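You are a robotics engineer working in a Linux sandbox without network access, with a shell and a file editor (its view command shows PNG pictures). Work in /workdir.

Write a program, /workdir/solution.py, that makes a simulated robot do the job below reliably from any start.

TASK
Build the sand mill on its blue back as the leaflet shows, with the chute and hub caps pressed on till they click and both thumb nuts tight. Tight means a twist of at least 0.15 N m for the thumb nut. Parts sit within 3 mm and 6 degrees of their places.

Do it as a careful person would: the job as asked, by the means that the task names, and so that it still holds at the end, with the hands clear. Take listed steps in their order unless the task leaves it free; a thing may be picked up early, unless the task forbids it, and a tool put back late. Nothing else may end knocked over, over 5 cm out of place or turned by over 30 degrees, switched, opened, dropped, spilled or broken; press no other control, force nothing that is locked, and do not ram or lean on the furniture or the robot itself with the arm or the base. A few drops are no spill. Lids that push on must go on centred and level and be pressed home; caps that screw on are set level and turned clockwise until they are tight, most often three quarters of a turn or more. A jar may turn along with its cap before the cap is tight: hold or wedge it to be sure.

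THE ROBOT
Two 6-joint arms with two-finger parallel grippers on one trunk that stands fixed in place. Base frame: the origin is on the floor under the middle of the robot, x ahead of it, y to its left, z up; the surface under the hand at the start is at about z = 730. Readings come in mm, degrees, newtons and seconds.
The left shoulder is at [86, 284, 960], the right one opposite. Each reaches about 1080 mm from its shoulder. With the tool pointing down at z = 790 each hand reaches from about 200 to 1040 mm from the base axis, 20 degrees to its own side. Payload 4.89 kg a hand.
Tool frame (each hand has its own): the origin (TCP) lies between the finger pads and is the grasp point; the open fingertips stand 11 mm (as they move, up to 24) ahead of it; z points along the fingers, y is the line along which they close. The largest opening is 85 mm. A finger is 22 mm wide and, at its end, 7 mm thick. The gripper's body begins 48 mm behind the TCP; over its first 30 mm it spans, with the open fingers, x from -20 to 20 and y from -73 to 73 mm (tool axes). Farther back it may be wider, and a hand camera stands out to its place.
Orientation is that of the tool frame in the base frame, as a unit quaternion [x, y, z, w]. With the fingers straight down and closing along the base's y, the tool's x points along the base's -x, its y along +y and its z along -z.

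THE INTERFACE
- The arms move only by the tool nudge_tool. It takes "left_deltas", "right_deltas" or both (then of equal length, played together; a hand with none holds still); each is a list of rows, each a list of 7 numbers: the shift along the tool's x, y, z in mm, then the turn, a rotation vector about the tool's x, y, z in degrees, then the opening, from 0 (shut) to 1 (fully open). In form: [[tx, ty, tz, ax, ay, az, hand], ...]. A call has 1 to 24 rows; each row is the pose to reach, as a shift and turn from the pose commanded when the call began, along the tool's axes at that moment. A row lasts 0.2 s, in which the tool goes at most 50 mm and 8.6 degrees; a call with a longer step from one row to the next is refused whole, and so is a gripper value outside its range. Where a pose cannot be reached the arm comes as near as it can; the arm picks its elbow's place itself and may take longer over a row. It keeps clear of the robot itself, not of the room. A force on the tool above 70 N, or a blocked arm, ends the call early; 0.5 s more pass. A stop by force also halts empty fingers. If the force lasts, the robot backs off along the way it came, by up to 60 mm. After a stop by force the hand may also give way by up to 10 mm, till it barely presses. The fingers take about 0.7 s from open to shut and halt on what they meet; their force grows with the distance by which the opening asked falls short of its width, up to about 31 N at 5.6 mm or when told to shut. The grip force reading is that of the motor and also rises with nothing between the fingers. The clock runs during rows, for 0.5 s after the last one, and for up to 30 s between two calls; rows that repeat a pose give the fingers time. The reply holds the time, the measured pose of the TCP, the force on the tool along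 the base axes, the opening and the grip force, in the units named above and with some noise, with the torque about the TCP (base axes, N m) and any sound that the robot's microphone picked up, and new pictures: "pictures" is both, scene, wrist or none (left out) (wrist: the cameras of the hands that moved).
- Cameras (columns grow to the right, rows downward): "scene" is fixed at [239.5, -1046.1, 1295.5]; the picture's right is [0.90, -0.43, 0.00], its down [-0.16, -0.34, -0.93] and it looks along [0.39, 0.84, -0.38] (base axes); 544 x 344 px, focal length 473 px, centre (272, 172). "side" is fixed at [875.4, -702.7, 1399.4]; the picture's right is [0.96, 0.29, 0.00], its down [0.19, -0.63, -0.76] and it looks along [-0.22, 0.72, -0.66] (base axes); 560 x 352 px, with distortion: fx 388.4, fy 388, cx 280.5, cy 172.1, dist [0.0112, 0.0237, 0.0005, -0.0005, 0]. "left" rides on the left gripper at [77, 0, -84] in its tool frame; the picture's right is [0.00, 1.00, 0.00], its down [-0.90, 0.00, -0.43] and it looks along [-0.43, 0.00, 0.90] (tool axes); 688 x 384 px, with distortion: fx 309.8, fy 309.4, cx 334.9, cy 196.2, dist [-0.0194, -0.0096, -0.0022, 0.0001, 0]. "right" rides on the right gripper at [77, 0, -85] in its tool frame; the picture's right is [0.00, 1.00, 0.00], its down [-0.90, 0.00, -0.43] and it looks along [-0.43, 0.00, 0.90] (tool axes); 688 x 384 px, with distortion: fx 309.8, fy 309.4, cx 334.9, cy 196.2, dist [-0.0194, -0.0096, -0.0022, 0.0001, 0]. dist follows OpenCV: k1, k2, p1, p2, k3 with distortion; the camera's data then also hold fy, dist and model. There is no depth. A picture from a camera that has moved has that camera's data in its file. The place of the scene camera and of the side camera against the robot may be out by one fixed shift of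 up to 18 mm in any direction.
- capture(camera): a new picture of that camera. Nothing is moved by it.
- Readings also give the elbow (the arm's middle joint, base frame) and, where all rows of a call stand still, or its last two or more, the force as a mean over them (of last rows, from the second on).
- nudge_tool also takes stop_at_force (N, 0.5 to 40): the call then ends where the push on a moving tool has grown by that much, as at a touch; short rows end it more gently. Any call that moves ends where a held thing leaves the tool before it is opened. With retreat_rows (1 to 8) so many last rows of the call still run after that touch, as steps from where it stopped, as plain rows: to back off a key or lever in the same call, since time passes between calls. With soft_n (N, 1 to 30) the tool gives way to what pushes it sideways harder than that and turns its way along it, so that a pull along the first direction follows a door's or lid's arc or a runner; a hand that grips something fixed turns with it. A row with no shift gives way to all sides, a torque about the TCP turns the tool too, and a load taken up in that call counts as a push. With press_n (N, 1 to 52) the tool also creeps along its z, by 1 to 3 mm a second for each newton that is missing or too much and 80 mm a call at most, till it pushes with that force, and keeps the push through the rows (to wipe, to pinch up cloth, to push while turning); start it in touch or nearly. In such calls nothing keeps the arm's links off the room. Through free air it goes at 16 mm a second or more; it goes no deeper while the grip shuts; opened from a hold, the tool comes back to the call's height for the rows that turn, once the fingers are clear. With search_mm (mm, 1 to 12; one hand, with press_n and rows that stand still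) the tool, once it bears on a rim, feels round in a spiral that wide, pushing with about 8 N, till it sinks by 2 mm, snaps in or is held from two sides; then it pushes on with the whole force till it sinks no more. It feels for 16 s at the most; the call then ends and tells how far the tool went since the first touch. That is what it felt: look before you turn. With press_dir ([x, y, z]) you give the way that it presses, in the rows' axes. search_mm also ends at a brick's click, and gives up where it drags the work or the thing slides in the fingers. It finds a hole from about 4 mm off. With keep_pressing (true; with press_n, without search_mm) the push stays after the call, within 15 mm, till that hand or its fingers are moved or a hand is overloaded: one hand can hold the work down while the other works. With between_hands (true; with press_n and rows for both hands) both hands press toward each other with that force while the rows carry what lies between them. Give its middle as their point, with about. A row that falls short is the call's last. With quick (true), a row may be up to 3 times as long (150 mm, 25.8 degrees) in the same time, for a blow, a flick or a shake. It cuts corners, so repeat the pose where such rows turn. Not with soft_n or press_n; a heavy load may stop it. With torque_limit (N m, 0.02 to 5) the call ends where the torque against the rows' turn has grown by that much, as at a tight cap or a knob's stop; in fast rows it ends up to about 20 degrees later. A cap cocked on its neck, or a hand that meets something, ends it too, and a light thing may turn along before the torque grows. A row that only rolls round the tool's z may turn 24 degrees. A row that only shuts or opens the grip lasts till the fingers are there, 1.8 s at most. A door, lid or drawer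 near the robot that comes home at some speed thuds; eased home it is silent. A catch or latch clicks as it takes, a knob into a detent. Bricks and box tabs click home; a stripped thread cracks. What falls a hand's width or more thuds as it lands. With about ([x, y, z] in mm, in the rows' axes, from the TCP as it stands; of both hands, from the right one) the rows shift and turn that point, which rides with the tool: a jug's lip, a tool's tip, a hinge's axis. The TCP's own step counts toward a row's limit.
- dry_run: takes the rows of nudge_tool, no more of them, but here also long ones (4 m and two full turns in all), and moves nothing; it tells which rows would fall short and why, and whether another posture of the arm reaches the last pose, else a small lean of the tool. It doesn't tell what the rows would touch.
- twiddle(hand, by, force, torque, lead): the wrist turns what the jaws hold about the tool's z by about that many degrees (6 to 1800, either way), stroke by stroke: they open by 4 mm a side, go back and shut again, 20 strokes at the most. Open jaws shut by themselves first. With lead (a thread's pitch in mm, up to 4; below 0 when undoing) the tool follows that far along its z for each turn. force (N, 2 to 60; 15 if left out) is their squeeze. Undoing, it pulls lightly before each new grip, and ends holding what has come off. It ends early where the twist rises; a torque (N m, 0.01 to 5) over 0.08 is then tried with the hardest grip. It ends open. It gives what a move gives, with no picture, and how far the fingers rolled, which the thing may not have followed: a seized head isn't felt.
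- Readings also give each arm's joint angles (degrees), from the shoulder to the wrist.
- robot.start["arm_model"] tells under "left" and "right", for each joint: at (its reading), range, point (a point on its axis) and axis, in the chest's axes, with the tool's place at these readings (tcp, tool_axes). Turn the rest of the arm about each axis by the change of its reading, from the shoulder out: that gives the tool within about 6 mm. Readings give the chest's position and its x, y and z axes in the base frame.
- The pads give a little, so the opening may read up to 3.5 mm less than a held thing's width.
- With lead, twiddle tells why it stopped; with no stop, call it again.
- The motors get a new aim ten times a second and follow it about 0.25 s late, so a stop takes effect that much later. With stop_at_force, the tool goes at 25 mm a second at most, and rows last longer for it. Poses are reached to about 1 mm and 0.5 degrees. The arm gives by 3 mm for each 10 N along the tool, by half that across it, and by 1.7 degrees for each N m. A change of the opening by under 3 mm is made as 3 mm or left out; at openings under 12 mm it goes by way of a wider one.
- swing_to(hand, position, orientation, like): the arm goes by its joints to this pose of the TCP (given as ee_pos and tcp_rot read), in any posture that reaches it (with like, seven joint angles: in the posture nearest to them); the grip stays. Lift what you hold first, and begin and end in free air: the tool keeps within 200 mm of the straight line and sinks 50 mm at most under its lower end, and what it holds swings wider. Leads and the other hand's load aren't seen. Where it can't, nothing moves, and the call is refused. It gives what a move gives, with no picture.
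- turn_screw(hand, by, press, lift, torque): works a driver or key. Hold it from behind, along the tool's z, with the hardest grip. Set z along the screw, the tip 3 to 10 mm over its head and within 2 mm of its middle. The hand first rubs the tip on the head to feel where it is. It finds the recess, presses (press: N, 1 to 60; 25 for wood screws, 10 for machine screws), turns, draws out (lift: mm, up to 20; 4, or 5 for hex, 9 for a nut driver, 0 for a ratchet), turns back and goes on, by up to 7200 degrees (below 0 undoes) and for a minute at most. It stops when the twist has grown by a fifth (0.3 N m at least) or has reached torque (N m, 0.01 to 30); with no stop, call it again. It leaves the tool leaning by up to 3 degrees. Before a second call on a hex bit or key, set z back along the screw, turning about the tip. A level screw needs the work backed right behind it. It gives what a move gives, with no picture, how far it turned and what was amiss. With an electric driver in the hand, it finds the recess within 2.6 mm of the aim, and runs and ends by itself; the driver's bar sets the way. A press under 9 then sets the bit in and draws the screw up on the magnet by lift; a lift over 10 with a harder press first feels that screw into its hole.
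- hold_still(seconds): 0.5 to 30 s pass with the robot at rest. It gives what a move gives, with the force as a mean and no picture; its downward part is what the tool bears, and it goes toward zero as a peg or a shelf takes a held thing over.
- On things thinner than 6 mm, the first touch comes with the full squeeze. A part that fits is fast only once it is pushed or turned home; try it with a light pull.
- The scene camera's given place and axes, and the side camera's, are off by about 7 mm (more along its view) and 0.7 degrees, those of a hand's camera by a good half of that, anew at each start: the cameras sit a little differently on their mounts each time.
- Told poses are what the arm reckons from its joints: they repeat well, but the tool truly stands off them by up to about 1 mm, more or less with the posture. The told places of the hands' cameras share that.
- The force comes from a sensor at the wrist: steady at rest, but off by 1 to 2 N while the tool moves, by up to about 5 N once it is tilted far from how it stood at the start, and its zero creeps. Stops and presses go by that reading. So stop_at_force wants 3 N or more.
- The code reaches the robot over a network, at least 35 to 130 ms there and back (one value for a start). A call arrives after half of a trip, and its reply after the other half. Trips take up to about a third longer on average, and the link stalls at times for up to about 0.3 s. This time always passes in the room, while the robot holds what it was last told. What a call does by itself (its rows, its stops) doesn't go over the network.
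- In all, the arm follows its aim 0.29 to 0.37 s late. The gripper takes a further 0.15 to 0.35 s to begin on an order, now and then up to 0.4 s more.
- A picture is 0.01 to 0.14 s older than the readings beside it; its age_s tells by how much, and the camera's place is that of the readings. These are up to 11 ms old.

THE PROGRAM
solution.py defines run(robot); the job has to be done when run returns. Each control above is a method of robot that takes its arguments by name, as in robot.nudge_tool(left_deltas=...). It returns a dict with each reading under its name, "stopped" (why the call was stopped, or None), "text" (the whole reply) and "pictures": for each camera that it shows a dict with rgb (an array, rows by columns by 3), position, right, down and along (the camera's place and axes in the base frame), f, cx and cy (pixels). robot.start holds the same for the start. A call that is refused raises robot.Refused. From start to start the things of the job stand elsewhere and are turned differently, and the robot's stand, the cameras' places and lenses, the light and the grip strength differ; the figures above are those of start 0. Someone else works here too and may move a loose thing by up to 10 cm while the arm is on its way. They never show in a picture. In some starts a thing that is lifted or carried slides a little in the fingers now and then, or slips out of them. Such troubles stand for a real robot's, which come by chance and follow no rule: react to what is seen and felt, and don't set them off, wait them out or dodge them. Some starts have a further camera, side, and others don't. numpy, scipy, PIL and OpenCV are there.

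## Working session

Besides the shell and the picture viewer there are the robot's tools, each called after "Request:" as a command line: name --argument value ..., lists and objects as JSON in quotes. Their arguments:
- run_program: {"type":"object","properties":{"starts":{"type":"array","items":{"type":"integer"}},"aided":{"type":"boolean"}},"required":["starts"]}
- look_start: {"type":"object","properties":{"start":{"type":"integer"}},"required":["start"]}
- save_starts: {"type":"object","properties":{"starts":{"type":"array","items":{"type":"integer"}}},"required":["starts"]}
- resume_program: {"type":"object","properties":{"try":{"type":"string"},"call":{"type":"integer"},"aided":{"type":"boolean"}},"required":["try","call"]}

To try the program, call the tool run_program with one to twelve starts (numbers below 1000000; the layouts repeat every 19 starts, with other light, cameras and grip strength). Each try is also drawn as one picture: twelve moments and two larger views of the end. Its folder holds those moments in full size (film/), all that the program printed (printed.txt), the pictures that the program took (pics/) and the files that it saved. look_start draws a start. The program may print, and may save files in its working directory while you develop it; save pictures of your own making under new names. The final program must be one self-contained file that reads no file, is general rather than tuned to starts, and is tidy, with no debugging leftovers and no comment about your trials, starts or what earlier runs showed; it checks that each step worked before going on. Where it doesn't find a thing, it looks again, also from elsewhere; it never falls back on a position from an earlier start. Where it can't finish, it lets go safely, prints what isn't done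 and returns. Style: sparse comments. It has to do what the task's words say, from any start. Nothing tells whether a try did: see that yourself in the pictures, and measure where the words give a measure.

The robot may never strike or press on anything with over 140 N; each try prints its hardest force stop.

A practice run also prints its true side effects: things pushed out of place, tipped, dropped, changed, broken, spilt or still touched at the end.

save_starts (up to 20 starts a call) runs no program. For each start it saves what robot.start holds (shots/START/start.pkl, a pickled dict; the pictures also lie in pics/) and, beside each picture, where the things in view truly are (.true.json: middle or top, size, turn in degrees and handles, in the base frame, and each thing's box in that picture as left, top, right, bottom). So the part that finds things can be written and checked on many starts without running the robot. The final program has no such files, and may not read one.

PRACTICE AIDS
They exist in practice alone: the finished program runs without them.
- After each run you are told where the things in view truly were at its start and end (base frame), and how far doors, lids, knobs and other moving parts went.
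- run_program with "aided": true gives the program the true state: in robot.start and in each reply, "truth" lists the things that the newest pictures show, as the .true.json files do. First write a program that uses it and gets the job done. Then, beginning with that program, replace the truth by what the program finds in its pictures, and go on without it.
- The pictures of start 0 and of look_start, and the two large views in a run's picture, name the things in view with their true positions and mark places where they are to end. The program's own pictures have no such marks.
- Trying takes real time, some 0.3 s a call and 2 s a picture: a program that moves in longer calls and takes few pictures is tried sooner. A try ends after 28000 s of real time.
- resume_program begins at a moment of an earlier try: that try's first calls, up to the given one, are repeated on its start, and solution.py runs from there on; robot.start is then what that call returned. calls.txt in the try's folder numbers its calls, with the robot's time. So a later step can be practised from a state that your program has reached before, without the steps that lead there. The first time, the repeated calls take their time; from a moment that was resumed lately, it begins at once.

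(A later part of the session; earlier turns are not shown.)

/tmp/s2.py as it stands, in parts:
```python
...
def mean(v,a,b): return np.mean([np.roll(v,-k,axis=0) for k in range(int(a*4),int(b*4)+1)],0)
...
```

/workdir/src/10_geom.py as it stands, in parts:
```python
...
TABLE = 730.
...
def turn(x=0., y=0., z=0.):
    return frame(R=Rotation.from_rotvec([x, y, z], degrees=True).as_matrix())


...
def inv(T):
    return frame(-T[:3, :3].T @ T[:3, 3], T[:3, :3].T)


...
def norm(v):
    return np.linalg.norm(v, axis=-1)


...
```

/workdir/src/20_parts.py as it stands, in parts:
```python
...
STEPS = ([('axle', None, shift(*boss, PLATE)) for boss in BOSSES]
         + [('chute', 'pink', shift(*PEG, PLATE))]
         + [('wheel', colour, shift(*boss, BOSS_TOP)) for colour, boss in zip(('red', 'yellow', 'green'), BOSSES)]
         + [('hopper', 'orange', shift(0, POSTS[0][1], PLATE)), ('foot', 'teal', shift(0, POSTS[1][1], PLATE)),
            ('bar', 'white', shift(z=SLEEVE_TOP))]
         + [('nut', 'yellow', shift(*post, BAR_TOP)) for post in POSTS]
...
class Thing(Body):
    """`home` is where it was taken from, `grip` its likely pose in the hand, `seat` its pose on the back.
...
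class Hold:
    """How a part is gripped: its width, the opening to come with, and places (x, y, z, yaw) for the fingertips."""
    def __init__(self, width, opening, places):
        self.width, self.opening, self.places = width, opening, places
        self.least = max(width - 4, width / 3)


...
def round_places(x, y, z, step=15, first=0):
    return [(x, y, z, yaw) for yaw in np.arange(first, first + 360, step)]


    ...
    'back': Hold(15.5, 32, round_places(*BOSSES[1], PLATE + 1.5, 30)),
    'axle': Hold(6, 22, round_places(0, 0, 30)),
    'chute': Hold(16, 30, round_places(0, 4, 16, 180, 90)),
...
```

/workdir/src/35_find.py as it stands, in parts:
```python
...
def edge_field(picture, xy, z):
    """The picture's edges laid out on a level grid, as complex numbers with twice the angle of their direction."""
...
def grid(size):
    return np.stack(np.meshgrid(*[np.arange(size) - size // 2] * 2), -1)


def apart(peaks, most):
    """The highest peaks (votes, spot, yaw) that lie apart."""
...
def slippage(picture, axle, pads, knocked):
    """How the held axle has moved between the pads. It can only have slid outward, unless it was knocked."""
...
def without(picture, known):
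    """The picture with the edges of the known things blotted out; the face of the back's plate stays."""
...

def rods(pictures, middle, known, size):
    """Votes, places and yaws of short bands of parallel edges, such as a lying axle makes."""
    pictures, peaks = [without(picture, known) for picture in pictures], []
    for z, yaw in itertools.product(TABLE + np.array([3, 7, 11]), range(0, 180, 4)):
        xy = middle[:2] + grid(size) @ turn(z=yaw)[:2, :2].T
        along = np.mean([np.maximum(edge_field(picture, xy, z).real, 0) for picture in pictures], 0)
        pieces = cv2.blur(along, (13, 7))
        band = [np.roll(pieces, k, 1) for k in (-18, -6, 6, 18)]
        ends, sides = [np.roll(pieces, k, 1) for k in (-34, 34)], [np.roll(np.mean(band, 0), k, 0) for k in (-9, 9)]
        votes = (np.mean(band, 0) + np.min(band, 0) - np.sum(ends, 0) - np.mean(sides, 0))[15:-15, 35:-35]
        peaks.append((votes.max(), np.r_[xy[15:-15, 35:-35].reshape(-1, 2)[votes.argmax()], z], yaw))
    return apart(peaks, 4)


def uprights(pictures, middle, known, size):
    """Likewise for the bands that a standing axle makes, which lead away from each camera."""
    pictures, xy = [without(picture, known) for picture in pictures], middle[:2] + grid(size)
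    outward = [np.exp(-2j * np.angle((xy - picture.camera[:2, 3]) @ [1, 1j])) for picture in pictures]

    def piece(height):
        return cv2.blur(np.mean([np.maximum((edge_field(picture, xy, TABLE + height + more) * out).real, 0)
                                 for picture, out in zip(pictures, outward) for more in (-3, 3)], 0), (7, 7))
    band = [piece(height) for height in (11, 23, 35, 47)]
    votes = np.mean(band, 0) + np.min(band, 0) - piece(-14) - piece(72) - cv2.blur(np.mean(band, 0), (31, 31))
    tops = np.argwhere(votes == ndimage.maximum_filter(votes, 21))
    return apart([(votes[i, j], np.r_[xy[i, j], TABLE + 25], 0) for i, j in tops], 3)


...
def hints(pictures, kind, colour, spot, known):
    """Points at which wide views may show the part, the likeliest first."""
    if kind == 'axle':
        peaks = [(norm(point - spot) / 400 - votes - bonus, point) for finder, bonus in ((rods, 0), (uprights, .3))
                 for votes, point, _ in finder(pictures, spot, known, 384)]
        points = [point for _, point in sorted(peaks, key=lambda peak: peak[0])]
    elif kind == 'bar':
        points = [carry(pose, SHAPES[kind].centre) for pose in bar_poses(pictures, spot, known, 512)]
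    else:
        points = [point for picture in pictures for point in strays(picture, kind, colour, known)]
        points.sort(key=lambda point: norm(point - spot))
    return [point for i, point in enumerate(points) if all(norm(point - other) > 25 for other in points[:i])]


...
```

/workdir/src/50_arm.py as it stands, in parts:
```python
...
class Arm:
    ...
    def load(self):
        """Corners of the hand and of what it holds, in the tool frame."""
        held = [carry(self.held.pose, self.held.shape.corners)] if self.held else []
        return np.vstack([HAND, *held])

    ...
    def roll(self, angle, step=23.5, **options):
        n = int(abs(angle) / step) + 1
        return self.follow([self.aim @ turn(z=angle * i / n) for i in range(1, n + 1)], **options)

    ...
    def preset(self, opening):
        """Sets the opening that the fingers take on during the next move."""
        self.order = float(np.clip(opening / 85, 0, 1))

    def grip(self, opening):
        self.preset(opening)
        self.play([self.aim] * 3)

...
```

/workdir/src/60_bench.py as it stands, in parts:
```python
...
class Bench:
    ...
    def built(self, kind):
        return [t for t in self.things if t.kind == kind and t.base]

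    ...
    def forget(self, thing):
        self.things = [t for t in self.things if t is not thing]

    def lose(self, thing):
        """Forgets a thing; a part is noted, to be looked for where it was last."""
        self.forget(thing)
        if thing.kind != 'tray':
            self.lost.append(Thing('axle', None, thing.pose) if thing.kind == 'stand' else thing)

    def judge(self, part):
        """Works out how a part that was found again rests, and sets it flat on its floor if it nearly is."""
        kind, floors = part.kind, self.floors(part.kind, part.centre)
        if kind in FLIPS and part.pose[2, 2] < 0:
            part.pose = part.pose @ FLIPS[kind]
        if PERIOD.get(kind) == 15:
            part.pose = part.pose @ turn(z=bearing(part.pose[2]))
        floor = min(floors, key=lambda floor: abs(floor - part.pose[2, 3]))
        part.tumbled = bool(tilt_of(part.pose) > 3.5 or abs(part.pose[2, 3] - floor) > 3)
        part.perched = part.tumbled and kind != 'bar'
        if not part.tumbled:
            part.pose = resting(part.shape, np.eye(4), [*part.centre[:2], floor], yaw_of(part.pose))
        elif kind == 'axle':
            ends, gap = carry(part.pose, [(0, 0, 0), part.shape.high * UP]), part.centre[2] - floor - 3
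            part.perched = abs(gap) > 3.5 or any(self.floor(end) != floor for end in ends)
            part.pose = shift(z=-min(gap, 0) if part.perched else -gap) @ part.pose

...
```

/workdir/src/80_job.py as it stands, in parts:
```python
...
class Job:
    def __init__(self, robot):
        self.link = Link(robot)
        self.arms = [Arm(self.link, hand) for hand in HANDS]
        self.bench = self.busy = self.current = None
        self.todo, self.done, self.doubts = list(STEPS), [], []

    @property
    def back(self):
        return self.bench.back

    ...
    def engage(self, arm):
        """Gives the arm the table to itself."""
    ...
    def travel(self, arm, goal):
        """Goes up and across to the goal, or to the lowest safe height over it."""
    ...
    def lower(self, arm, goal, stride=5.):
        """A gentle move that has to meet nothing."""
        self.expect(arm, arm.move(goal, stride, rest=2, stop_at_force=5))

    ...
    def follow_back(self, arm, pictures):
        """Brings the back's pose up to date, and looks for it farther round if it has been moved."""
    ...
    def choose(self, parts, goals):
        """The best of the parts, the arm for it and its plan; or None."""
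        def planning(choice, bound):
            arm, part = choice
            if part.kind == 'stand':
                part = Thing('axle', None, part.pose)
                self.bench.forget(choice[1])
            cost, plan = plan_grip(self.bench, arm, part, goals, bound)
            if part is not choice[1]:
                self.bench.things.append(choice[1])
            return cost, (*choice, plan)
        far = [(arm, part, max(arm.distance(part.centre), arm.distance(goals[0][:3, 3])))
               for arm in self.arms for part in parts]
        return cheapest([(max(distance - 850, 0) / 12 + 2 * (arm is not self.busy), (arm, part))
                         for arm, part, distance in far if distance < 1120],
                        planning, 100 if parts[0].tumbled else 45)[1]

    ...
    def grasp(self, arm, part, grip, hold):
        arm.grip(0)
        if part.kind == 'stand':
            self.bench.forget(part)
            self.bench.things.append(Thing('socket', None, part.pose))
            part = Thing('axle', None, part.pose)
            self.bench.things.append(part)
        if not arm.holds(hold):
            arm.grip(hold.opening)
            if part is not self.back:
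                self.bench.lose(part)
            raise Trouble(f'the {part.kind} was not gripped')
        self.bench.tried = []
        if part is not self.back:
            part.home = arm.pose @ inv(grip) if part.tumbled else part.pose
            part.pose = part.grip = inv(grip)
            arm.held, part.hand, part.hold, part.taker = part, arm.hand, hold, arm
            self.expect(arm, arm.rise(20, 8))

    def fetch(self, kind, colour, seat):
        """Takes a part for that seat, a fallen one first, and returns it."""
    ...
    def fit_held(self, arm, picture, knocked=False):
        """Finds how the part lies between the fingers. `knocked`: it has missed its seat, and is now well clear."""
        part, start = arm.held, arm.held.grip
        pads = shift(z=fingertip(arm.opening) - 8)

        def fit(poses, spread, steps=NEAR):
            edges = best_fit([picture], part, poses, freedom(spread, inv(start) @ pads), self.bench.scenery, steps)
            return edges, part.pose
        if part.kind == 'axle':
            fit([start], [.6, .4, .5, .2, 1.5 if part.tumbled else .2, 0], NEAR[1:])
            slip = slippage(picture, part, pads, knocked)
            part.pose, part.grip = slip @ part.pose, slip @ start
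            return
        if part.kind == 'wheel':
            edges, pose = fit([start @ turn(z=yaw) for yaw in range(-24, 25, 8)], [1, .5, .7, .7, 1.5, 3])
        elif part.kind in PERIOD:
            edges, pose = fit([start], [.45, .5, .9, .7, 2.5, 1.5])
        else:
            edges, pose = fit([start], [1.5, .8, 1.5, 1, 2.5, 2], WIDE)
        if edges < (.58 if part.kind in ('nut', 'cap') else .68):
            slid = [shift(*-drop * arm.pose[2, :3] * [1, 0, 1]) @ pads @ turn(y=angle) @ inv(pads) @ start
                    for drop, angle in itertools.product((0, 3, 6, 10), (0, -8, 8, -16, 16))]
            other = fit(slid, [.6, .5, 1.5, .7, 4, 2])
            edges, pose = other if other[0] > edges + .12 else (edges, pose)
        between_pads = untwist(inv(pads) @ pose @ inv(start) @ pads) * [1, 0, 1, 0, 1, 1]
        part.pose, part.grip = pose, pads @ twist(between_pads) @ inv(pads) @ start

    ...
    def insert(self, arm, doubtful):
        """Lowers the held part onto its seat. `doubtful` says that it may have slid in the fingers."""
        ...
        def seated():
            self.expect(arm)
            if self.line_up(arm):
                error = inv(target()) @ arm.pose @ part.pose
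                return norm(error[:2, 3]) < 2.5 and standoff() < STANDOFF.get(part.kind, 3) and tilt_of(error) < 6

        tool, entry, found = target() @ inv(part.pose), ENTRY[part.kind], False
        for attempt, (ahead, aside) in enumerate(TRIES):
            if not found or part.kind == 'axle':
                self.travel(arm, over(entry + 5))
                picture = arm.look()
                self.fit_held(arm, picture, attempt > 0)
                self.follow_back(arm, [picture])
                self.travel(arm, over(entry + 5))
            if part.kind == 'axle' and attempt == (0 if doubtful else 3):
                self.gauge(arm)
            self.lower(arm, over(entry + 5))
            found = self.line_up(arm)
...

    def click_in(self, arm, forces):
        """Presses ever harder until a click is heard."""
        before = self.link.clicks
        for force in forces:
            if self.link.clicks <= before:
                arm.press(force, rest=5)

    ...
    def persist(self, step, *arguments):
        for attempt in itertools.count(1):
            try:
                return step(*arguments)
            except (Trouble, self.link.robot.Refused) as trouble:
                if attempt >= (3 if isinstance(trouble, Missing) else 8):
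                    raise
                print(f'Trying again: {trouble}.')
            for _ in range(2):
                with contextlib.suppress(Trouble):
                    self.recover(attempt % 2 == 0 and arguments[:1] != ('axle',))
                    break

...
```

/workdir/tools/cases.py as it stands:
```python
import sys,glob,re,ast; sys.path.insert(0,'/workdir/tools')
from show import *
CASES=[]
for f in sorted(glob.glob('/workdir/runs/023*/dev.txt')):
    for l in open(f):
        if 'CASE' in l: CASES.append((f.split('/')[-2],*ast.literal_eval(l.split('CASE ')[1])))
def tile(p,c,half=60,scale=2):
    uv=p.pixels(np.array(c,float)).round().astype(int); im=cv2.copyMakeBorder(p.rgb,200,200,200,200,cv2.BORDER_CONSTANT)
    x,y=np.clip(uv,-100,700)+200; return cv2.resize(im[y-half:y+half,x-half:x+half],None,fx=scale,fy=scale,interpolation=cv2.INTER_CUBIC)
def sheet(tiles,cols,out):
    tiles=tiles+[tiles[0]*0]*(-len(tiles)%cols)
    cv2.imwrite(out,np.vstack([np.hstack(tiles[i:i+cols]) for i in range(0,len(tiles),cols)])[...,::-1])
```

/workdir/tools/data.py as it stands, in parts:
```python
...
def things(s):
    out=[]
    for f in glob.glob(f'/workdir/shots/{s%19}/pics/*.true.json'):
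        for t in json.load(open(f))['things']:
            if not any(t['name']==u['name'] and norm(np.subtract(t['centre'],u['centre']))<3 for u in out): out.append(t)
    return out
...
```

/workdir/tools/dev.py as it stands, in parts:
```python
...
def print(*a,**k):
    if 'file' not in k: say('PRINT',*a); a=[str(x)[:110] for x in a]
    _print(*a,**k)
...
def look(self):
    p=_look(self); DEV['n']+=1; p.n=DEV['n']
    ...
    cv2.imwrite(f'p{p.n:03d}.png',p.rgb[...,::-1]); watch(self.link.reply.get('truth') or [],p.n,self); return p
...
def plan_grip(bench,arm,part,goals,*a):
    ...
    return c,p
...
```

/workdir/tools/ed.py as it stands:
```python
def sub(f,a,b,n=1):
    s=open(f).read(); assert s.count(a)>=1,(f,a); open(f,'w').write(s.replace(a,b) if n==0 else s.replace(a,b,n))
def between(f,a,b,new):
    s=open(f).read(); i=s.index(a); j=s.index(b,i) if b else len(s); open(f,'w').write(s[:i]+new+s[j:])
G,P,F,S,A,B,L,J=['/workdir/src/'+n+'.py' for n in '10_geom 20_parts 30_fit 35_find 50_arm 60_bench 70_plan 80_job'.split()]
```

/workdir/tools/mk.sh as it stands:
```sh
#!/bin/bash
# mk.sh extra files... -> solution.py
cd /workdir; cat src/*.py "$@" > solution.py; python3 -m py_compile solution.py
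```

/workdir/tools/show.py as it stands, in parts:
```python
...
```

View /workdir/v/s.png

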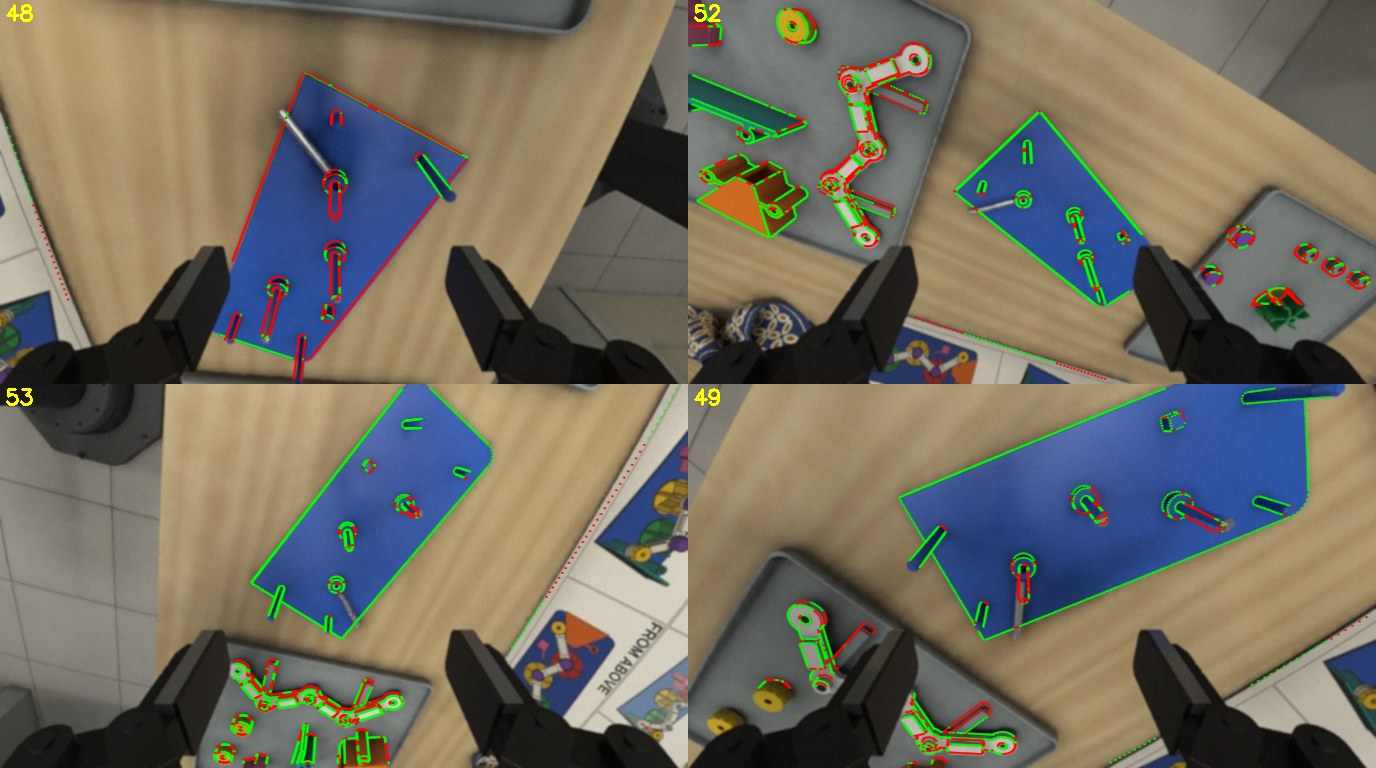

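```bash
cd /workdir; grep "^\(50[6-9]\|51[0-9]\|52[0-6]\) " runs/033_start238/calls_dev.txt | cut -c1-190; cat > /tmp/t.py <<'EOF'
import sys; sys.path.insert(0,'/workdir/tools')
from offline import *
ps=[load('033_start238',n) for n in (52,53)]; T=ps[1][1]; known=[t for t in T if t.kind not in('tray','rails')]; ps=[p for p,_ in ps]
spot=np.array([752.9,-87.4,760.7])
for v,p,y in rods(ps,spot,known,384): print(round(v,2),p.round(),y)
print(); 
for v,p,y in rods(ps,np.array([776,-114,738.]),known,90): print(round(v,2),p.round(),y)
ps=[load('033_start238',n)[0] for n in (50,51)]
for v,p,y in rods(ps,spot,known,160): print(round(v,2),p.round(),y)
EOF
python3 /tmp/t.py; sed -n '/^def edge_field/,/^def /p;/^def apart/,/^def /p;/^def grid/,/^def /p' src/35_find.py; grep -n "locate" runs/033_start238/dev.txt | grep -v fit | cut -c1-100 | sed -n '7,30p'
```

```text
506 t1134.0 r 2r [-2.   3.  -4.1  0.3 -0.2 -0.1  0. ]  -> [775.9, -108.8, 871.5] F[0.9, 0.7, -1.1] T[0.09, 0.11, 0.18] w6.0 j6 22.9 
507 t1138.2 r 18r [-49.6   0.   18.1   0.1   0.    0.    0. ] {'stop_at_force': 4} -> [776.5, -109.1, 818.4] F[1.2, 1.3, -0.6] T[0.0, 0.08, 0.27] w6.0 j6 22.5 
508 t1141.2 r 13r [-33.1   0.1  12.2  -0.    0.1   0.1   0. ] {'stop_at_force': 4} -> [776.4, -108.6, 788.5] F[0.4, 1.8, 0.1] T[0.0, 0.09, 0.27] w6.0 j6 22.5 stopped in row 12 (right hand): 
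509 t1142.9 r 5r [0. 0. 0. 0. 0. 0. 0.] {'press_n': 3} -> [776.3, -108.8, 788.4] F[0.6, 1.5, 2.4] T[0.07, 0.11, 0.2] w6.0 j6 22.4 
510 t1143.9 r 2r [ 1.2  0.  -0.4  0.   0.   0.   0. ]  -> [776.3, -108.8, 788.5] F[0.7, 1.6, -0.6] T[0.03, 0.09, 0.23] w6.0 j6 22.5 
511 t1145.2 r 3r [11.3  0.  -4.1 -0.  -0.  -0.   0. ]  -> [776.1, -108.6, 800.1] F[0.9, 1.4, -0.8] T[0.02, 0.09, 0.22] w6.0 j6 22.5 
512 t1146.6 r 4r [-5.  -2.5  6.5 -0.5  0.2  0.3  0. ] {'stop_at_force': 5} -> [771.8, -107.0, 793.8] F[1.3, 1.4, -0.1] T[-0.03, 0.05, 0.27] w6.0 j6 22.9 
514 t1148.0 r 3r [-1.9 -0.4  0.8  0.1 -0.2  0.   0. ]  -> [771.9, -106.9, 791.5] F[1.5, 1.3, -0.8] T[0.04, 0.1, 0.29] w6.0 j6 23.6 
515 t1149.4 r 8r [-13.1  -0.1   4.9   0.   -0.   -0.1   0. ] {'stop_at_force': 5} -> [771.6, -107.0, 788.5] F[0.8, 0.9, 1.0] T[0.03, 0.08, 0.22] w6.0 j6 23.5 stopped in row 4 (right hand): t
517 t1150.8 r 3r [ 4.7 -0.  -1.7  0.   0.  -0.   0. ]  -> [771.7, -107.1, 793.5] F[1.1, 0.9, -0.7] T[0.02, 0.09, 0.21] w6.0 j6 23.5 
518 t1152.5 r 5r [ 72.6  -0.5 -26.6   0.   -0.   -0.    0. ]  -> [771.1, -107.2, 870.7] F[1.1, 1.3, -0.7] T[0.01, 0.1, 0.25] w6.0 j6 23.5 
519 t1153.5 r 2r [ 0.4 -0.2 -0.   0.2  0.2 -0.4  0. ]  -> [771.2, -107.0, 871.3] F[1.3, 1.0, -0.2] T[-0.03, 0.05, 0.23] w6.0 j6 22.6 
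521 t1154.7 r 2r [ 1.1  0.5 -0.6 -0.   0.3  0.1  0. ]  -> [771.2, -107.2, 872.6] F[1.1, 0.7, -0.7] T[0.04, 0.08, 0.18] w6.0 j6 22.6 
522 t1159.0 r 18r [-72.1   0.1  25.9  -0.    0.1   0.1   0. ] {'stop_at_force': 5} -> [771.3, -106.4, 795.9] F[0.7, 1.5, -0.5] T[-0.01, 0.04, 0.25] w6.0 j6 22.7 
524 t1160.4 r 3r [-2.1 -0.4  0.6 -0.1  0.5  0.1  0. ]  -> [771.7, -107.3, 793.3] F[1.0, 1.4, -0.8] T[0.02, 0.09, 0.24] w6.0 j6 21.7 
525 t1162.0 r 8r [-13.1  -0.    4.7  -0.   -0.    0.    0. ] {'stop_at_force': 5} -> [771.3, -107.4, 788.0] F[0.2, 1.1, 0.5] T[0.04, 0.08, 0.2] w6.0 j6 21.7 stopped in row 5 (right hand): th
0.78 [ 826. -226.  737.] 92
0.71 [ 745. -237.  737.] 32
0.7 [ 789. -239.  737.] 148
0.65 [ 899. -131.  741.] 104

0.59 [ 777. -115.  741.] 132
0.3 [ 800. -113.  741.] 88
0.19 [ 798. -131.  733.] 60
0.03 [ 779. -136.  737.] 8
0.89 [ 776. -114.  741.] 132
0.34 [807. -83. 737.] 64
0.26 [ 797. -114.  741.] 84
0.17 [ 795. -137.  733.] 52
def edge_field(picture, xy, z):
    """The picture's edges laid out on a level grid, as complex numbers with twice the angle of their direction."""
    seen = carry(inv(picture.camera), at_height(xy.reshape(-1, 2), z)).reshape(*xy.shape[:2], 3)
    uv = picture.project(seen)
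    slope = np.stack([picture.sample(image, uv) for image in picture.slopes], -1)
    gx, gy = ((slope * np.gradient(uv, axis=axis)[:, :, None]).sum(-1) for axis in (1, 0))
    field, strength = -((gx + 1j * gy) ** 2).sum(-1), (slope ** 2).sum((2, 3)) / picture.grain ** 2
    return field / (abs(field) + 1e-6) * strength / (strength + 36) * (picture.inside(uv) & (seen[..., 2] > 50))


def grid(size):
def grid(size):
    return np.stack(np.meshgrid(*[np.arange(size) - size // 2] * 2), -1)


def apart(peaks, most):
def apart(peaks, most):
    """The highest peaks (votes, spot, yaw) that lie apart."""
    best = []
    for peak in sorted(peaks, key=lambda peak: -peak[0]):
        if all(norm(peak[1] - other[1]) > 20 for other in best):
            best.append(peak)
    return best[:most]


def outlined(pictures, shape, height, floor, middle, cell=2., size=512):
205:[255 t525 r672]   locate 0.96 axle [659.3 139.3 737. ] tilt 90
258:[284 t583 r752]   locate 1.18 wheel [850.3 140.4 753.9] tilt 1
262:[295 t609 r778]   locate 1.26 wheel [875.  302.9 750.4] tilt 1
265:[306 t635 r805]   locate 1.21 wheel [785.4 234.6 751.7] tilt 1
269:[317 t661 r831]   locate 1.34 cap [875.2 227.9 741.9] tilt 1
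272:[328 t686 r857]   locate 1.32 cap [725.8 115.6 743.8] tilt 1
275:[339 t710 r887]   locate 1.33 cap [782.1 121.8 744.1] tilt 1
298:[366 t777 r976]   locate 0.70 axle [566.5 143.6 733. ] tilt 90
300:[373 t795 r998]   locate 0.58 axle [864.5 334.  759.9] tilt 0
302:[380 t813 r1018]   locate 0.47 axle [568.4 175.1 733. ] tilt 90
324:[425 t910 r1147]   locate 0.90 axle [691.5 100.8 741. ] tilt 90
326:[432 t928 r1167]   locate 0.61 axle [815.9  98.4 737. ] tilt 90
328:[439 t946 r1190]   locate 0.68 axle [755.6  98.  741. ] tilt 90
330:[447 t967 r1214]   locate 0.96 axle [ 775.  -113.4  741. ] tilt 90
350:[471 t1035 r1312]   locate 1.26 axle [645.4 -51.4 733. ] tilt 90
366:[494 t1102 r1402]   locate 1.25 axle [626.6 -80.2 733. ] tilt 90
```

```bash
cd /workdir; cat > /tmp/e.py <<'EOF'
exec(open('/workdir/tools/ed.py').read())
sub(P,"'axle': Hold(6, 22, round_places(0, 0, 30)),","'axle': Hold(6, 22, round_places(0, 0, 19)),")
sub(P,"self.least = max(width - 4, width / 3)","self.least = max(width - 4, .7 * width)")
between(J,'''            arm, part = choice
            if part.kind == 'stand':''','''        far = [(arm, part,''','''            arm, part = choice
            bench = copy.copy(self.bench)
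            if part.kind == 'stand':
                part = bench.unpack(part)
            cost, plan = plan_grip(bench, arm, part, goals, bound)
            return cost, (*choice, plan)
''')
sub(J,'''            self.bench.forget(part)
            self.bench.things.append(Thing('socket', None, part.pose))
            part = Thing('axle', None, part.pose)
            self.bench.things.append(part)
''','''            part = self.bench.unpack(part)
''')
sub(B,'''    def lose(self, thing):''','''    def unpack(self, stand):
        """Tells a stand apart into its socket and its axle, and returns the axle."""
        self.forget(stand)
        self.things += [Thing('socket', None, stand.pose), Thing('axle', None, stand.pose)]
        return self.things[-1]

    def lose(self, thing):''')
sub(B,"part.perched = abs(gap) > 3.5 or","part.perched = abs(gap) > 2.5 or")
sub(J,'''            slip = slippage(picture, part, pads, knocked)
''','''            slip = np.eye(4) if part.tumbled else slippage(picture, part, pads, knocked)
''')
sub(J,'''            if not found or part.kind == 'axle':
''','''            if not found or part.kind == 'axle' and attempt % 3 == 2:
''')
sub(J,'''    def click_in(self, arm, forces):''','''    def straighten(self, axle):
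        """Pinches a standing axle from two sides, for a knock may have left it leaning in its bore."""
        choice = self.choose([axle], [axle.pose @ turn(z=yaw) for yaw in (90, -90)])
        if not choice:
            return
        arm, _, (tool, grip, hold, goal) = choice
        self.engage(arm)
        for pinch in inv(self.back.pose) @ [tool, goal @ grip]:
            self.travel(arm, self.back.pose @ pinch)
            self.follow_back(arm, [arm.look()])
            arm.preset(hold.opening)
            self.travel(arm, self.back.pose @ pinch)
            self.lower(arm, self.back.pose @ pinch)
            arm.grip(0)
            arm.grip(hold.opening)

    def click_in(self, arm, forces):''')
sub(J,'''                self.current = None
                part = self.current = self.fetch(kind, colour, seat)
''','''                self.current = None
                if kind == 'wheel' and self.troubled:
                    self.straighten(min(self.bench.built('axle'), key=lambda axle: norm((axle.seat - seat)[:2, 3])))
                part = self.current = self.fetch(kind, colour, seat)
''')
sub(J,'''        self.todo, self.done, self.doubts = list(STEPS), [], []
''','''        self.todo, self.done, self.doubts, self.troubled = list(STEPS), [], [], False
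''')
sub(J,'''                print(f'Trying again: {trouble}.')
''','''                print(f'Trying again: {trouble}.')
            self.troubled = bool(self.bench and self.bench.built('axle')) or self.current is not None
''')
between(S,'def rods(','def uprights','''def rods(pictures, middle, known, size):
    """Votes, places and yaws of short bands of parallel edges, such as a lying axle makes; nearness counts too."""
    pictures, peaks = [without(picture, known) for picture in pictures], []
    remoteness = np.maximum(norm(grid(size)) - 40, 0) / 400
    for z, yaw in itertools.product(TABLE + np.array([3, 7, 11]), range(0, 180, 4)):
        xy = middle[:2] + grid(size) @ turn(z=yaw)[:2, :2].T
        along = np.mean([np.maximum(edge_field(picture, xy, z).real, 0) for picture in pictures], 0)
        pieces = cv2.blur(along, (13, 7))
        band = [np.roll(pieces, k, 1) for k in (-18, -6, 6, 18)]
        ends, sides = [np.roll(pieces, k, 1) for k in (-34, 34)], [np.roll(np.mean(band, 0), k, 0) for k in (-9, 9)]
        votes = (np.mean(band, 0) + np.min(band, 0) - np.sum(ends, 0) - np.mean(sides, 0) - remoteness)[15:-15, 35:-35]
        peaks.append((votes.max(), np.r_[xy[15:-15, 35:-35].reshape(-1, 2)[votes.argmax()], z], yaw))
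    return apart(peaks, 4)


''')
sub(S,'''        peaks = [(norm(point - spot) / 400 - votes - bonus, point) for finder, bonus in ((rods, 0), (uprights, .3))
                 for votes, point, _ in finder(pictures, spot, known, 384)]
        points = [point for _, point in sorted(peaks, key=lambda peak: peak[0])]
''','''        peaks = [(votes + .4 - norm(point - spot) / 400, point, yaw)
                 for votes, point, yaw in uprights(pictures, spot, known, 384)] + rods(pictures, spot, known, 384)
        points = [point for _, point, _ in sorted(peaks, key=lambda peak: -peak[0])]
''')
EOF
python3 /tmp/e.py; tools/mk.sh tools/dev.py; python3 /tmp/t.py | head -4; grep -n "axle" tools/cases.py | head; python3 - <<'EOF'
import sys; sys.path.insert(0,'/workdir/tools')
from cases import *
print([(i,c[0],c[3],c[4]) for i,c in enumerate(CASES) if c[1]=='axle'])
EOF
grep -n "look_for axle" runs/*/dev.txt | cut -c1-110 | grep -v 033_start238
```

```text
0.6 [ 776. -115.  741.] 132
0.49 [ 826. -226.  737.] 92
0.44 [ 745. -237.  737.] 32
0.41 [ 789. -239.  737.] 148
[(1, '023_start85', 28, 31), (3, '023_start85', 40, 43), (5, '023_start85', 52, 55), (14, '023_start86', 30, 33), (16, '023_start86', 42, 45), (18, '023_start86', 54, 57), (28, '023_start87', 21, 24), (30, '023_start87', 33, 36), (32, '023_start87', 48, 51), (42, '023_start88', 31, 34), (44, '023_start88', 43, 46), (46, '023_start88', 55, 58)]
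runs/026_start210/dev.txt:37:[59 t117 r159] look_for axle None [685.1 342.1 840.5]
runs/026_start210/dev.txt:76:[116 t257 r326] look_for axle None [676.9 289.9 759.8]
runs/026_start210/dev.txt:120:[203 t441 r567] look_for axle None [734.8 130.7 730. ]
runs/026_start210/dev.txt:135:[239 t542 r689] look_for axle None [715.3 293.4 820.2]
runs/026_start215/dev.txt:38:[59 t115 r149] look_for axle None [699.9 314.2 840.9]
runs/026_start215/dev.txt:107:[162 t316 r396] look_for axle None [766.5  89.  730. ]
runs/026_start215/dev.txt:114:[197 t421 r534] look_for axle None [767.1 367.  730. ]
runs/026_start215/dev.txt:120:[229 t520 r659] look_for axle None [ 759.7 -214.5  730. ]
runs/026_start215/dev.txt:141:[298 t677 r842] look_for axle None [766.5  89.  730. ]
runs/026_start215/dev.txt:148:[334 t788 r992] look_for axle None [ 759.7 -214.5  730. ]
runs/026_start215/dev.txt:154:[367 t888 r1116] look_for axle None [767.1 367.  730. ]
runs/026_start215/dev.txt:176:[436 t1047 r1307] look_for axle None [766.5  89.  730. ]
runs/026_start215/dev.txt:183:[471 t1153 r1441] look_for axle None [ 759.7 -214.5  730. ]
runs/026_start215/dev.txt:189:[503 t1248 r1561] look_for axle None [767.1 367.  730. ]
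runs/026_start215/dev.txt:207:[550 t1372 r1740] look_for axle None [676.9 492.  759.8]
runs/026_start215/dev.txt:225:[612 t1509 r1942] look_for axle None [766.5  89.  730. ]
runs/026_start215/dev.txt:232:[648 t1617 r2056] look_for axle None [767.1 367.  730. ]
runs/026_start215/dev.txt:238:[681 t1715 r2170] look_for axle None [ 759.7 -214.5  730. ]
runs/026_start215/dev.txt:259:[750 t1869 r2358] look_for axle None [766.5  89.  730. ]
runs/026_start215/dev.txt:266:[785 t1975 r2477] look_for axle None [ 757.1 -214.5  730. ]
runs/026_start215/dev.txt:272:[817 t2070 r2585] look_for axle None [767.1 367.  730. ]
runs/026_start215/dev.txt:293:[886 t2227 r2784] look_for axle None [766.5  89.  730. ]
runs/026_start215/dev.txt:300:[922 t2335 r2924] look_for axle None [ 759.7 -214.5  730. ]
runs/026_start215/dev.txt:306:[955 t2432 r3065] look_for axle None [767.1 367.  730. ]
runs/026_start215/dev.txt:327:[1024 t2589 r3260] look_for axle None [766.5  89.  730. ]
runs/026_start215/dev.txt:334:[1060 t2696 r3388] look_for axle None [ 759.7 -214.5  730. ]
runs/026_start215/dev.txt:340:[1093 t2795 r3502] look_for axle None [767.1 367.  730. ]
runs/026_start215/dev.txt:366:[1146 t2922 r3682] look_for axle None [673.1 340.6 759.8]
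runs/026_start215/dev.txt:383:[1204 t3049 r3846] look_for axle None [766.5  89.  730. ]
runs/026_start215/dev.txt:389:[1240 t3157 r3984] look_for axle None [767.1 367.  730. ]
runs/026_start215/dev.txt:395:[1273 t3256 r4126] look_for axle None [ 757.3 -214.3  730. ]
runs/027_start211/dev.txt:81:[102 t179 r253] look_for axle None [674.4 366.9 841. ]
runs/027_start211/dev.txt:105:[165 t323 r418] look_for axle None [726.   25.5 730. ]
runs/027_start211/dev.txt:119:[207 t449 r555] look_for axle None [765.6 328.4 730. ]
runs/027_start211/dev.txt:131:[246 t567 r694] look_for axle None [ 804.3 -267.9  730. ]
runs/027_start211/dev.txt:160:[322 t749 r884] look_for axle None [726.   25.5 730. ]
runs/027_start211/dev.txt:174:[363 t872 r1026] look_for axle None [ 804.3 -267.9  730. ]
runs/027_start211/dev.txt:186:[403 t995 r1170] look_for axle None [765.6 328.4 730. ]
runs/027_start211/dev.txt:193:[410 t1012 r1186] look_for axle None [666.  394.8 759.8]
runs/027_start212/dev.txt:36:[53 t94 r148] look_for axle None [338.6 624.8 840.8]
runs/027_start215/dev.txt:38:[59 t115 r179] look_for axle None [706.6 284.9 840.7]
runs/027_start215/dev.txt:146:[177 t311 r417] look_for axle None [742.  185.1 840.4]
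runs/027_start215/dev.txt:163:[197 t372 r488] look_for axle None [737.3 166.3 741. ]
runs/027_start215/dev.txt:181:[222 t449 r578] look_for axle None [755.7 413.  742.8]
runs/027_start218/dev.txt:38:[61 t115 r183] look_for axle None [674.9 430.5 840.9]
runs/027_start218/dev.txt:57:[88 t195 r277] look_for axle None [826.4 443.1 742.8]
runs/027_start218/dev.txt:101:[143 t318 r436] look_for axle None [691.2 293.9 840.3]
runs/027_start218/dev.txt:143:[193 t420 r559] look_for axle None [684.4 312.8 841.1]
runs/032_start231/dev.txt:203:[200 t302 r469] look_for axle None [621.5 458.6 760.7]
runs/032_start231/dev.txt:228:[267 t459 r701] look_for axle None [589.7 555.1 730. ]
runs/032_start231/dev.txt:240:[306 t574 r865] look_for axle None [391.7 697.5 730. ]
runs/032_start231/dev.txt:252:[345 t689 r1019] look_for axle None [819.6 289.7 730. ]
```

```bash
cd /workdir; cat > /tmp/e.py <<'EOF'
exec(open('/workdir/tools/ed.py').read())
sub(J,'''            self.troubled = bool(self.bench and self.bench.built('axle')) or self.current is not None
''','''            self.troubled |= step == self.build_in
''')
EOF
python3 /tmp/e.py; tools/mk.sh tools/dev.py; sed -n 190,228p runs/032_start231/dev.txt | grep -v "fit " | cut -c1-150; grep "^p6[2-6] " runs/032_start231/truth.txt | grep -o "^p[0-9]*\|steel_axle[^ ]*" | tr '\n' ' '; python3 tools/show.py 032_start231 1 2 58r 59r 62r 63r
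```

```text
[193 t289 r455]  lose axle[621.4 458.4 735.   99.7]
[193 t289 r455]  = False
[193 t289 r455] PRINT Trying again: the axle is not on its seat.
[193 t289 r455] recover False
[195 t292 r457] STEP 2 axle None
[195 t292 r457] confirm axle[621.4 458.4 735.   99.7]
[200 t302 r469]  lose axle[621.5 458.6 735.   99.7]
[200 t302 r469]  = False
[200 t302 r469] look_for axle None [621.5 458.6 760.7]
[204 t309 r479]   missing [('axle', None)]
[211 t339 r527]   locate 0.37 axle [778.5 614.6 758.9] tilt 0
[218 t358 r553]   locate 0.64 axle [712.7 296.8 733. ] tilt 90
[225 t375 r579]   locate 0.61 axle [785.  391.7 733. ] tilt 90
[232 t394 r605]   locate 0.44 axle [761.4 267.2 758.3] tilt 0
[239 t412 r629]   locate 0.67 axle [644.8 246.5 759. ] tilt 0
[239 t412 r629] survey ((-86.64 269.44 320) (-46.64 69.44 380))
[243 t422 r641]   missing [('axle', None)]
[243 t422 r641] survey ((-54.56 -380.84 320) (-14.56 -180.84 380))
[247 t428 r650]   missing [('axle', None)]
[247 t428 r650] survey ((-136.64 289.44 240) (13.36 289.44 250))
[251 t434 r660]   missing [('axle', None)]
[251 t434 r660] survey ((-104.56 -400.84 240) (45.44 -400.84 250))
[255 t442 r670]   missing [('axle', None)]
[255 t442 r670] survey ((93.36 279.44 380) (-106.64 79.44 250) (-6.64 79.44 280))
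[261 t451 r685]   missing [('axle', None)]
[261 t451 r685] survey ((125.44 -390.84 380) (-74.56 -190.84 250) (25.44 -190.84 280))
[267 t459 r701]   missing [('axle', None)]
[267 t459 r701] look_for axle None [589.7 555.1 730. ]
p62 steel_axle[631.0,461.0,745.0]y-74t108 steel_axle[517.0,468.0,761.0]y-81t0 steel_axle[567.0,438.0,761.0]y-80t0 p63 steel_axle[631.0,461.0,745.0]y-74t108 steel_axle[517.0,468.0,761.0]y-81t0 steel_axle[567.0,438.0,761.0]y-80t0 p64 p65 steel_axle[631.0,461.0,745.0]y-74t108 steel_axle[517.0,468.0,761.0]y-81t0 steel_axle[567.0,438.0,761.0]y-80t0 p66 steel_axle[631.0,461.0,745.0]y-74t108 steel_axle[517.0,468.0,761.0]y-81t0 
```

View /workdir/v/s.png

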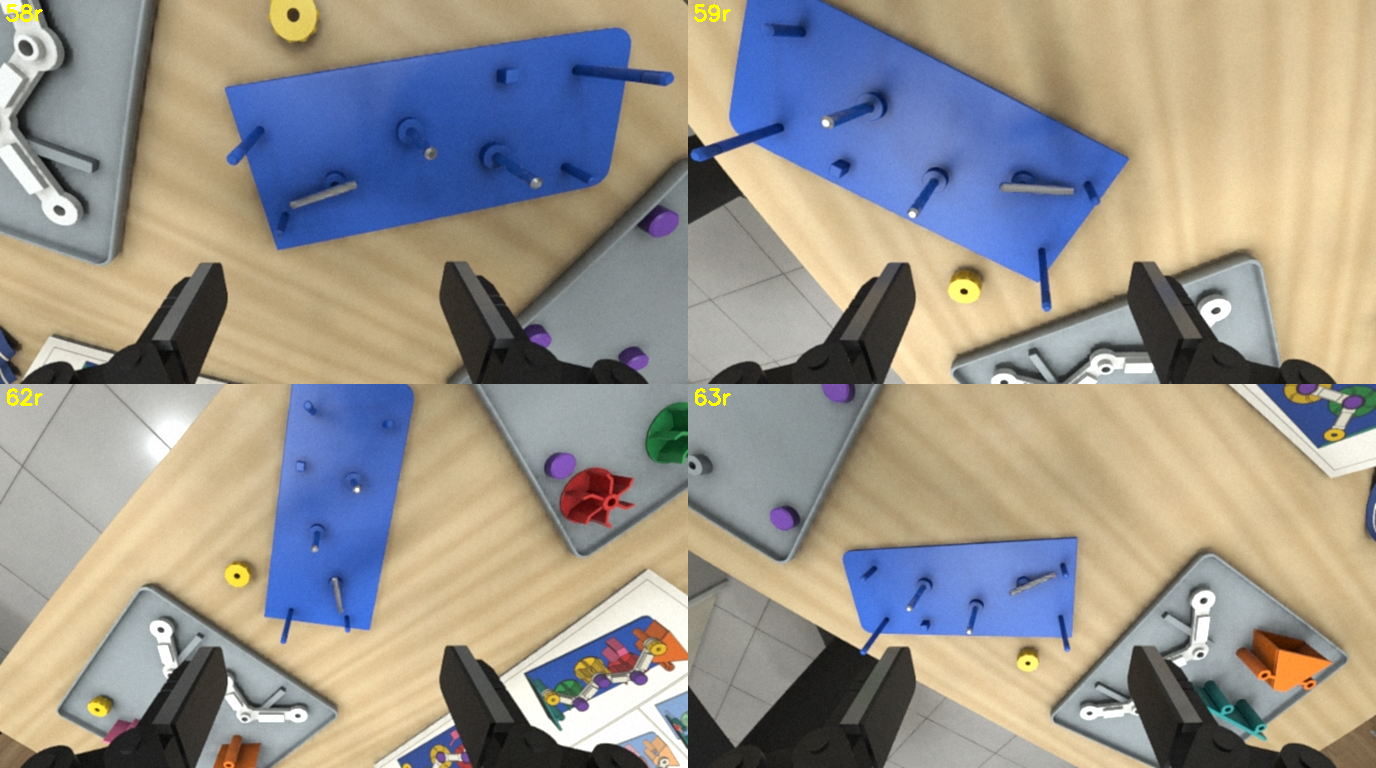

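```bash
cd /workdir; sed -n '1,/^def best_pose/p' src/35_find.py; sed -n '/^def best_pose/,/^def /p' src/35_find.py
```

```text
# Finding: a shape's outline is matched with the patches of its colour.

SURE = .97
HUES = {'blue': (208, 240, .28), 'orange': (12, 33, .64), 'yellow': (38, 68, .58), 'red': (-8, 10, .6),
        'green': (112, 155, .4), 'teal': (158, 197, .36), 'pink': (-44, -8, .26), 'purple': (250, 308, .26)}


def silhouette(picture, bodies, solids=slice(None)):
    mask = np.zeros(picture.size[::-1], np.uint8)
    for body in bodies:
        for solid in body.shape.solids[solids]:
            seen = carry(picture.sees(body), solid.skin(6))
            if seen[:, 2].max() > 15:
                cv2.fillConvexPoly(mask, cv2.convexHull(picture.project(seen[seen[:, 2] > 15]).astype(np.int32)), 1)
    return mask


def colour_masks(picture):
    hsv = cv2.cvtColor(cv2.GaussianBlur(picture.rgb, (0, 0), .8).astype(np.float32) / 255, cv2.COLOR_RGB2HSV)
    hue, saturation, value = hsv.transpose(2, 0, 1)
    hand = silhouette(picture, picture.own, slice(6))
    black = cv2.morphologyEx(((value < .22) & (saturation < .45)).astype(np.uint8), cv2.MORPH_OPEN, np.ones((7, 7)))
    hand = cv2.dilate(hand | black & cv2.dilate(hand, np.ones((81, 301))), np.ones((5, 5))) > 0
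    masks = {name: ((hue - low) % 360 < high - low) & (saturation > least) & (value > .07)
             for name, (low, high, least) in HUES.items()}
    woody, glare = (hue > 26) & (hue < 64) & (saturation < .58) & ~hand, value > .98
    sure = woody & (saturation > .23) & (hue < 46) & ~glare
    pale = .66 * np.median(np.r_[saturation[sure], .38])
    masks['wood'] = woody & (saturation > np.where(glare, pale / 3, pale))
    masks['wood'] &= value > .55 * np.percentile(np.r_[value[sure], .4], 80)
    masks['grey'] = (saturation < np.where((hue > 90) & (hue < 250), .28, pale)) & (value > .1) & ~hand & ~masks['wood']
    whiteness, ground = value * (1 - saturation), (masks['wood'] | masks['grey']).astype(np.float32)
    around = cv2.blur(whiteness * ground, (121, 121)) / (cv2.blur(ground, (121, 121)) + 1e-3)
    masks['white'] = masks['grey'] & (whiteness > np.minimum(1.2 * around, .87))
    masks['hand'], masks['glare'] = hand, whiteness > .95
    masks['grey'] &= ~masks['glare']
    return masks


def colours(picture, colour):
    """Where the picture shows the colour, and where it would unless something is in front."""
    if not picture.masks:
        picture.masks = colour_masks(picture)
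    masks = picture.masks
    if (colour,) not in masks:
        front = [masks[c] for c in HUES if c != colour and (c != 'blue' or colour in ('grey', 'wood'))]
        front += [masks['white' if colour in HUES else 'glare'], masks['hand']]
        masks[colour,] = masks[colour] | ~np.any(front, 0)
    return masks[colour], masks[colour,]


def overlap(picture, thing):
    """Pixel counts within the thing's outline (its colour, in view, all) and round it (its colour, in view)."""
    seen = carry(picture.sees(thing), thing.shape.corners)
    if seen[:, 2].min() < 15:
        return np.zeros(5)
    uv = picture.project(seen)
    halo = int(min(2 + thing.shape.size / 6, 14) * picture.f[0] / seen[:, 2].mean()) + 1
    low = np.clip(uv.min(0) - halo, 0, picture.size).astype(int)
    high = np.clip(uv.max(0) + halo + 1, 0, picture.size).astype(int)
    if (high - low).min() < 2:
        return np.zeros(5)
    outline = np.zeros((high - low)[::-1], np.uint8)
    for corners in np.split(np.round(4 * (uv - low)).astype(np.int32), thing.shape.splits):
        cv2.fillConvexPoly(outline, cv2.convexHull(corners), 1, shift=2)
    shown, open_view, glare = (mask[low[1]:high[1], low[0]:high[0]]
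                               for mask in (*colours(picture, thing.colour), picture.masks['glare']))
    near = (cv2.dilate(outline, np.ones((2 * halo + 1,) * 2, np.uint8)) > outline) & ~glare
    outline = outline > 0
    return np.array([np.count_nonzero(m) for m in (outline & shown, outline & open_view, outline,
                                                   near & shown, near & open_view)])


def likeness(pictures, thing, strict=False):
    counts = np.array([overlap(p, thing) for p in pictures])
    hit, inside, _, spill, around = counts.sum(0)
    return hit / (inside + spill + .1 * counts[:, 2].max() + 10) * (1 - strict * spill / (around + 10))


def climb(pictures, thing, ways, rounds=3):
    """Moves the thing along the ways (pose -> pose, by an amount) for as long as its likeness grows."""
    best, pose = likeness(pictures, thing), thing.pose
    for size in .5 ** np.arange(rounds):
        for _ in range(8):
            before = best
            for way, amount in itertools.product(ways, (size, -size)):
                thing.pose = way(pose, amount)
                score = likeness(pictures, thing)
                if score > best:
                    best, pose = score, thing.pose
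            if best < before + 1e-3:
                break
    thing.pose = pose
    return best


def slides(thing):
    step = 2 + thing.shape.size / 12

    def spin(pose, amount):
        centre = carry(pose, thing.shape.centre)
        return shift(*centre) @ turn(z=amount * np.degrees(step / thing.shape.size)) @ shift(*-centre) @ pose
    return [lambda pose, a: shift(x=a * step) @ pose, lambda pose, a: shift(y=a * step) @ pose, spin]


def level(thing, spread=3., rise=0., tilt=0.):
    """The freedom of a thing that lies on something level."""
    spin = min(np.degrees(spread / thing.shape.size) * 2, 6)
    return freedom([spread, spread, rise, tilt, tilt, spin], inv(thing.pose) @ shift(*thing.centre))


def around(pose, step):
    return [shift(x, y) @ pose for x, y in itertools.product((0, -step, step), repeat=2)]


def patches(picture, colour):
    """The middle and the area of each patch of a colour."""
    mask = cv2.morphologyEx(colours(picture, colour)[0].astype(np.uint8), cv2.MORPH_CLOSE, np.ones((3, 3)))
    _, _, stats, middles = cv2.connectedComponentsWithStats(mask)
    return [(middle, area) for middle, area in zip(middles[1:], stats[1:, cv2.CC_STAT_AREA]) if area > 40]


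def resting(shape, rest, spot, yaw):
    """The pose of a shape that rests that way up, with its middle over the spot."""
    lowest = carry(rest, shape.corners)[:, 2].min(initial=0)
    return flat(*spot, yaw) @ shift(*-carry(rest, shape.centre)[:2], -lowest) @ rest


def merit(thing, colour, edges):
    """A score from likeness and support; about 1 and more is a find. Pale things go more by their edges."""
    return colour / 2 + edges + .2 if thing.colour == 'white' else colour + edges / 2


def best_pose(pictures, thing, poses, scenery, keep=3):
def best_pose(pictures, thing, poses, scenery, keep=3):
    """Sets the thing where it best matches the pictures, setting out from the poses; returns how well."""
    def score(pose):
        thing.pose = pose
        return likeness(pictures, thing)
    starts, results = [], [(0, 0, poses[0])]
    for value, i in sorted(((score(pose), i) for i, pose in enumerate(poses)), reverse=True):
        if value > .15 and len(starts) < keep and all(
                norm(untwist(inv(pose) @ poses[i])) > 14 + thing.shape.size / 10 or pose[2, 3] != poses[i][2, 3]
                for pose in starts):
            starts.append(poses[i])
    for thing.pose in starts:
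        if thing.colour != 'white' and climb(pictures, thing, slides(thing)) < max(.4, results[0][1] - .15):
            continue
        clearest = sorted(pictures, key=lambda p: -overlap(p, thing)[0])[:2]
        edges = support(refine(clearest, {thing: level(thing)}, scenery, WIDE[1:] if thing.colour == 'white' else NEAR)[thing])
        value = likeness(pictures, thing, strict=True)
        results = sorted(results + [(merit(thing, value, edges), value, thing.pose)], key=lambda r: -r[0])
    thing.pose = results[0][2]
    return results[0][0]


def distinct(found):
```

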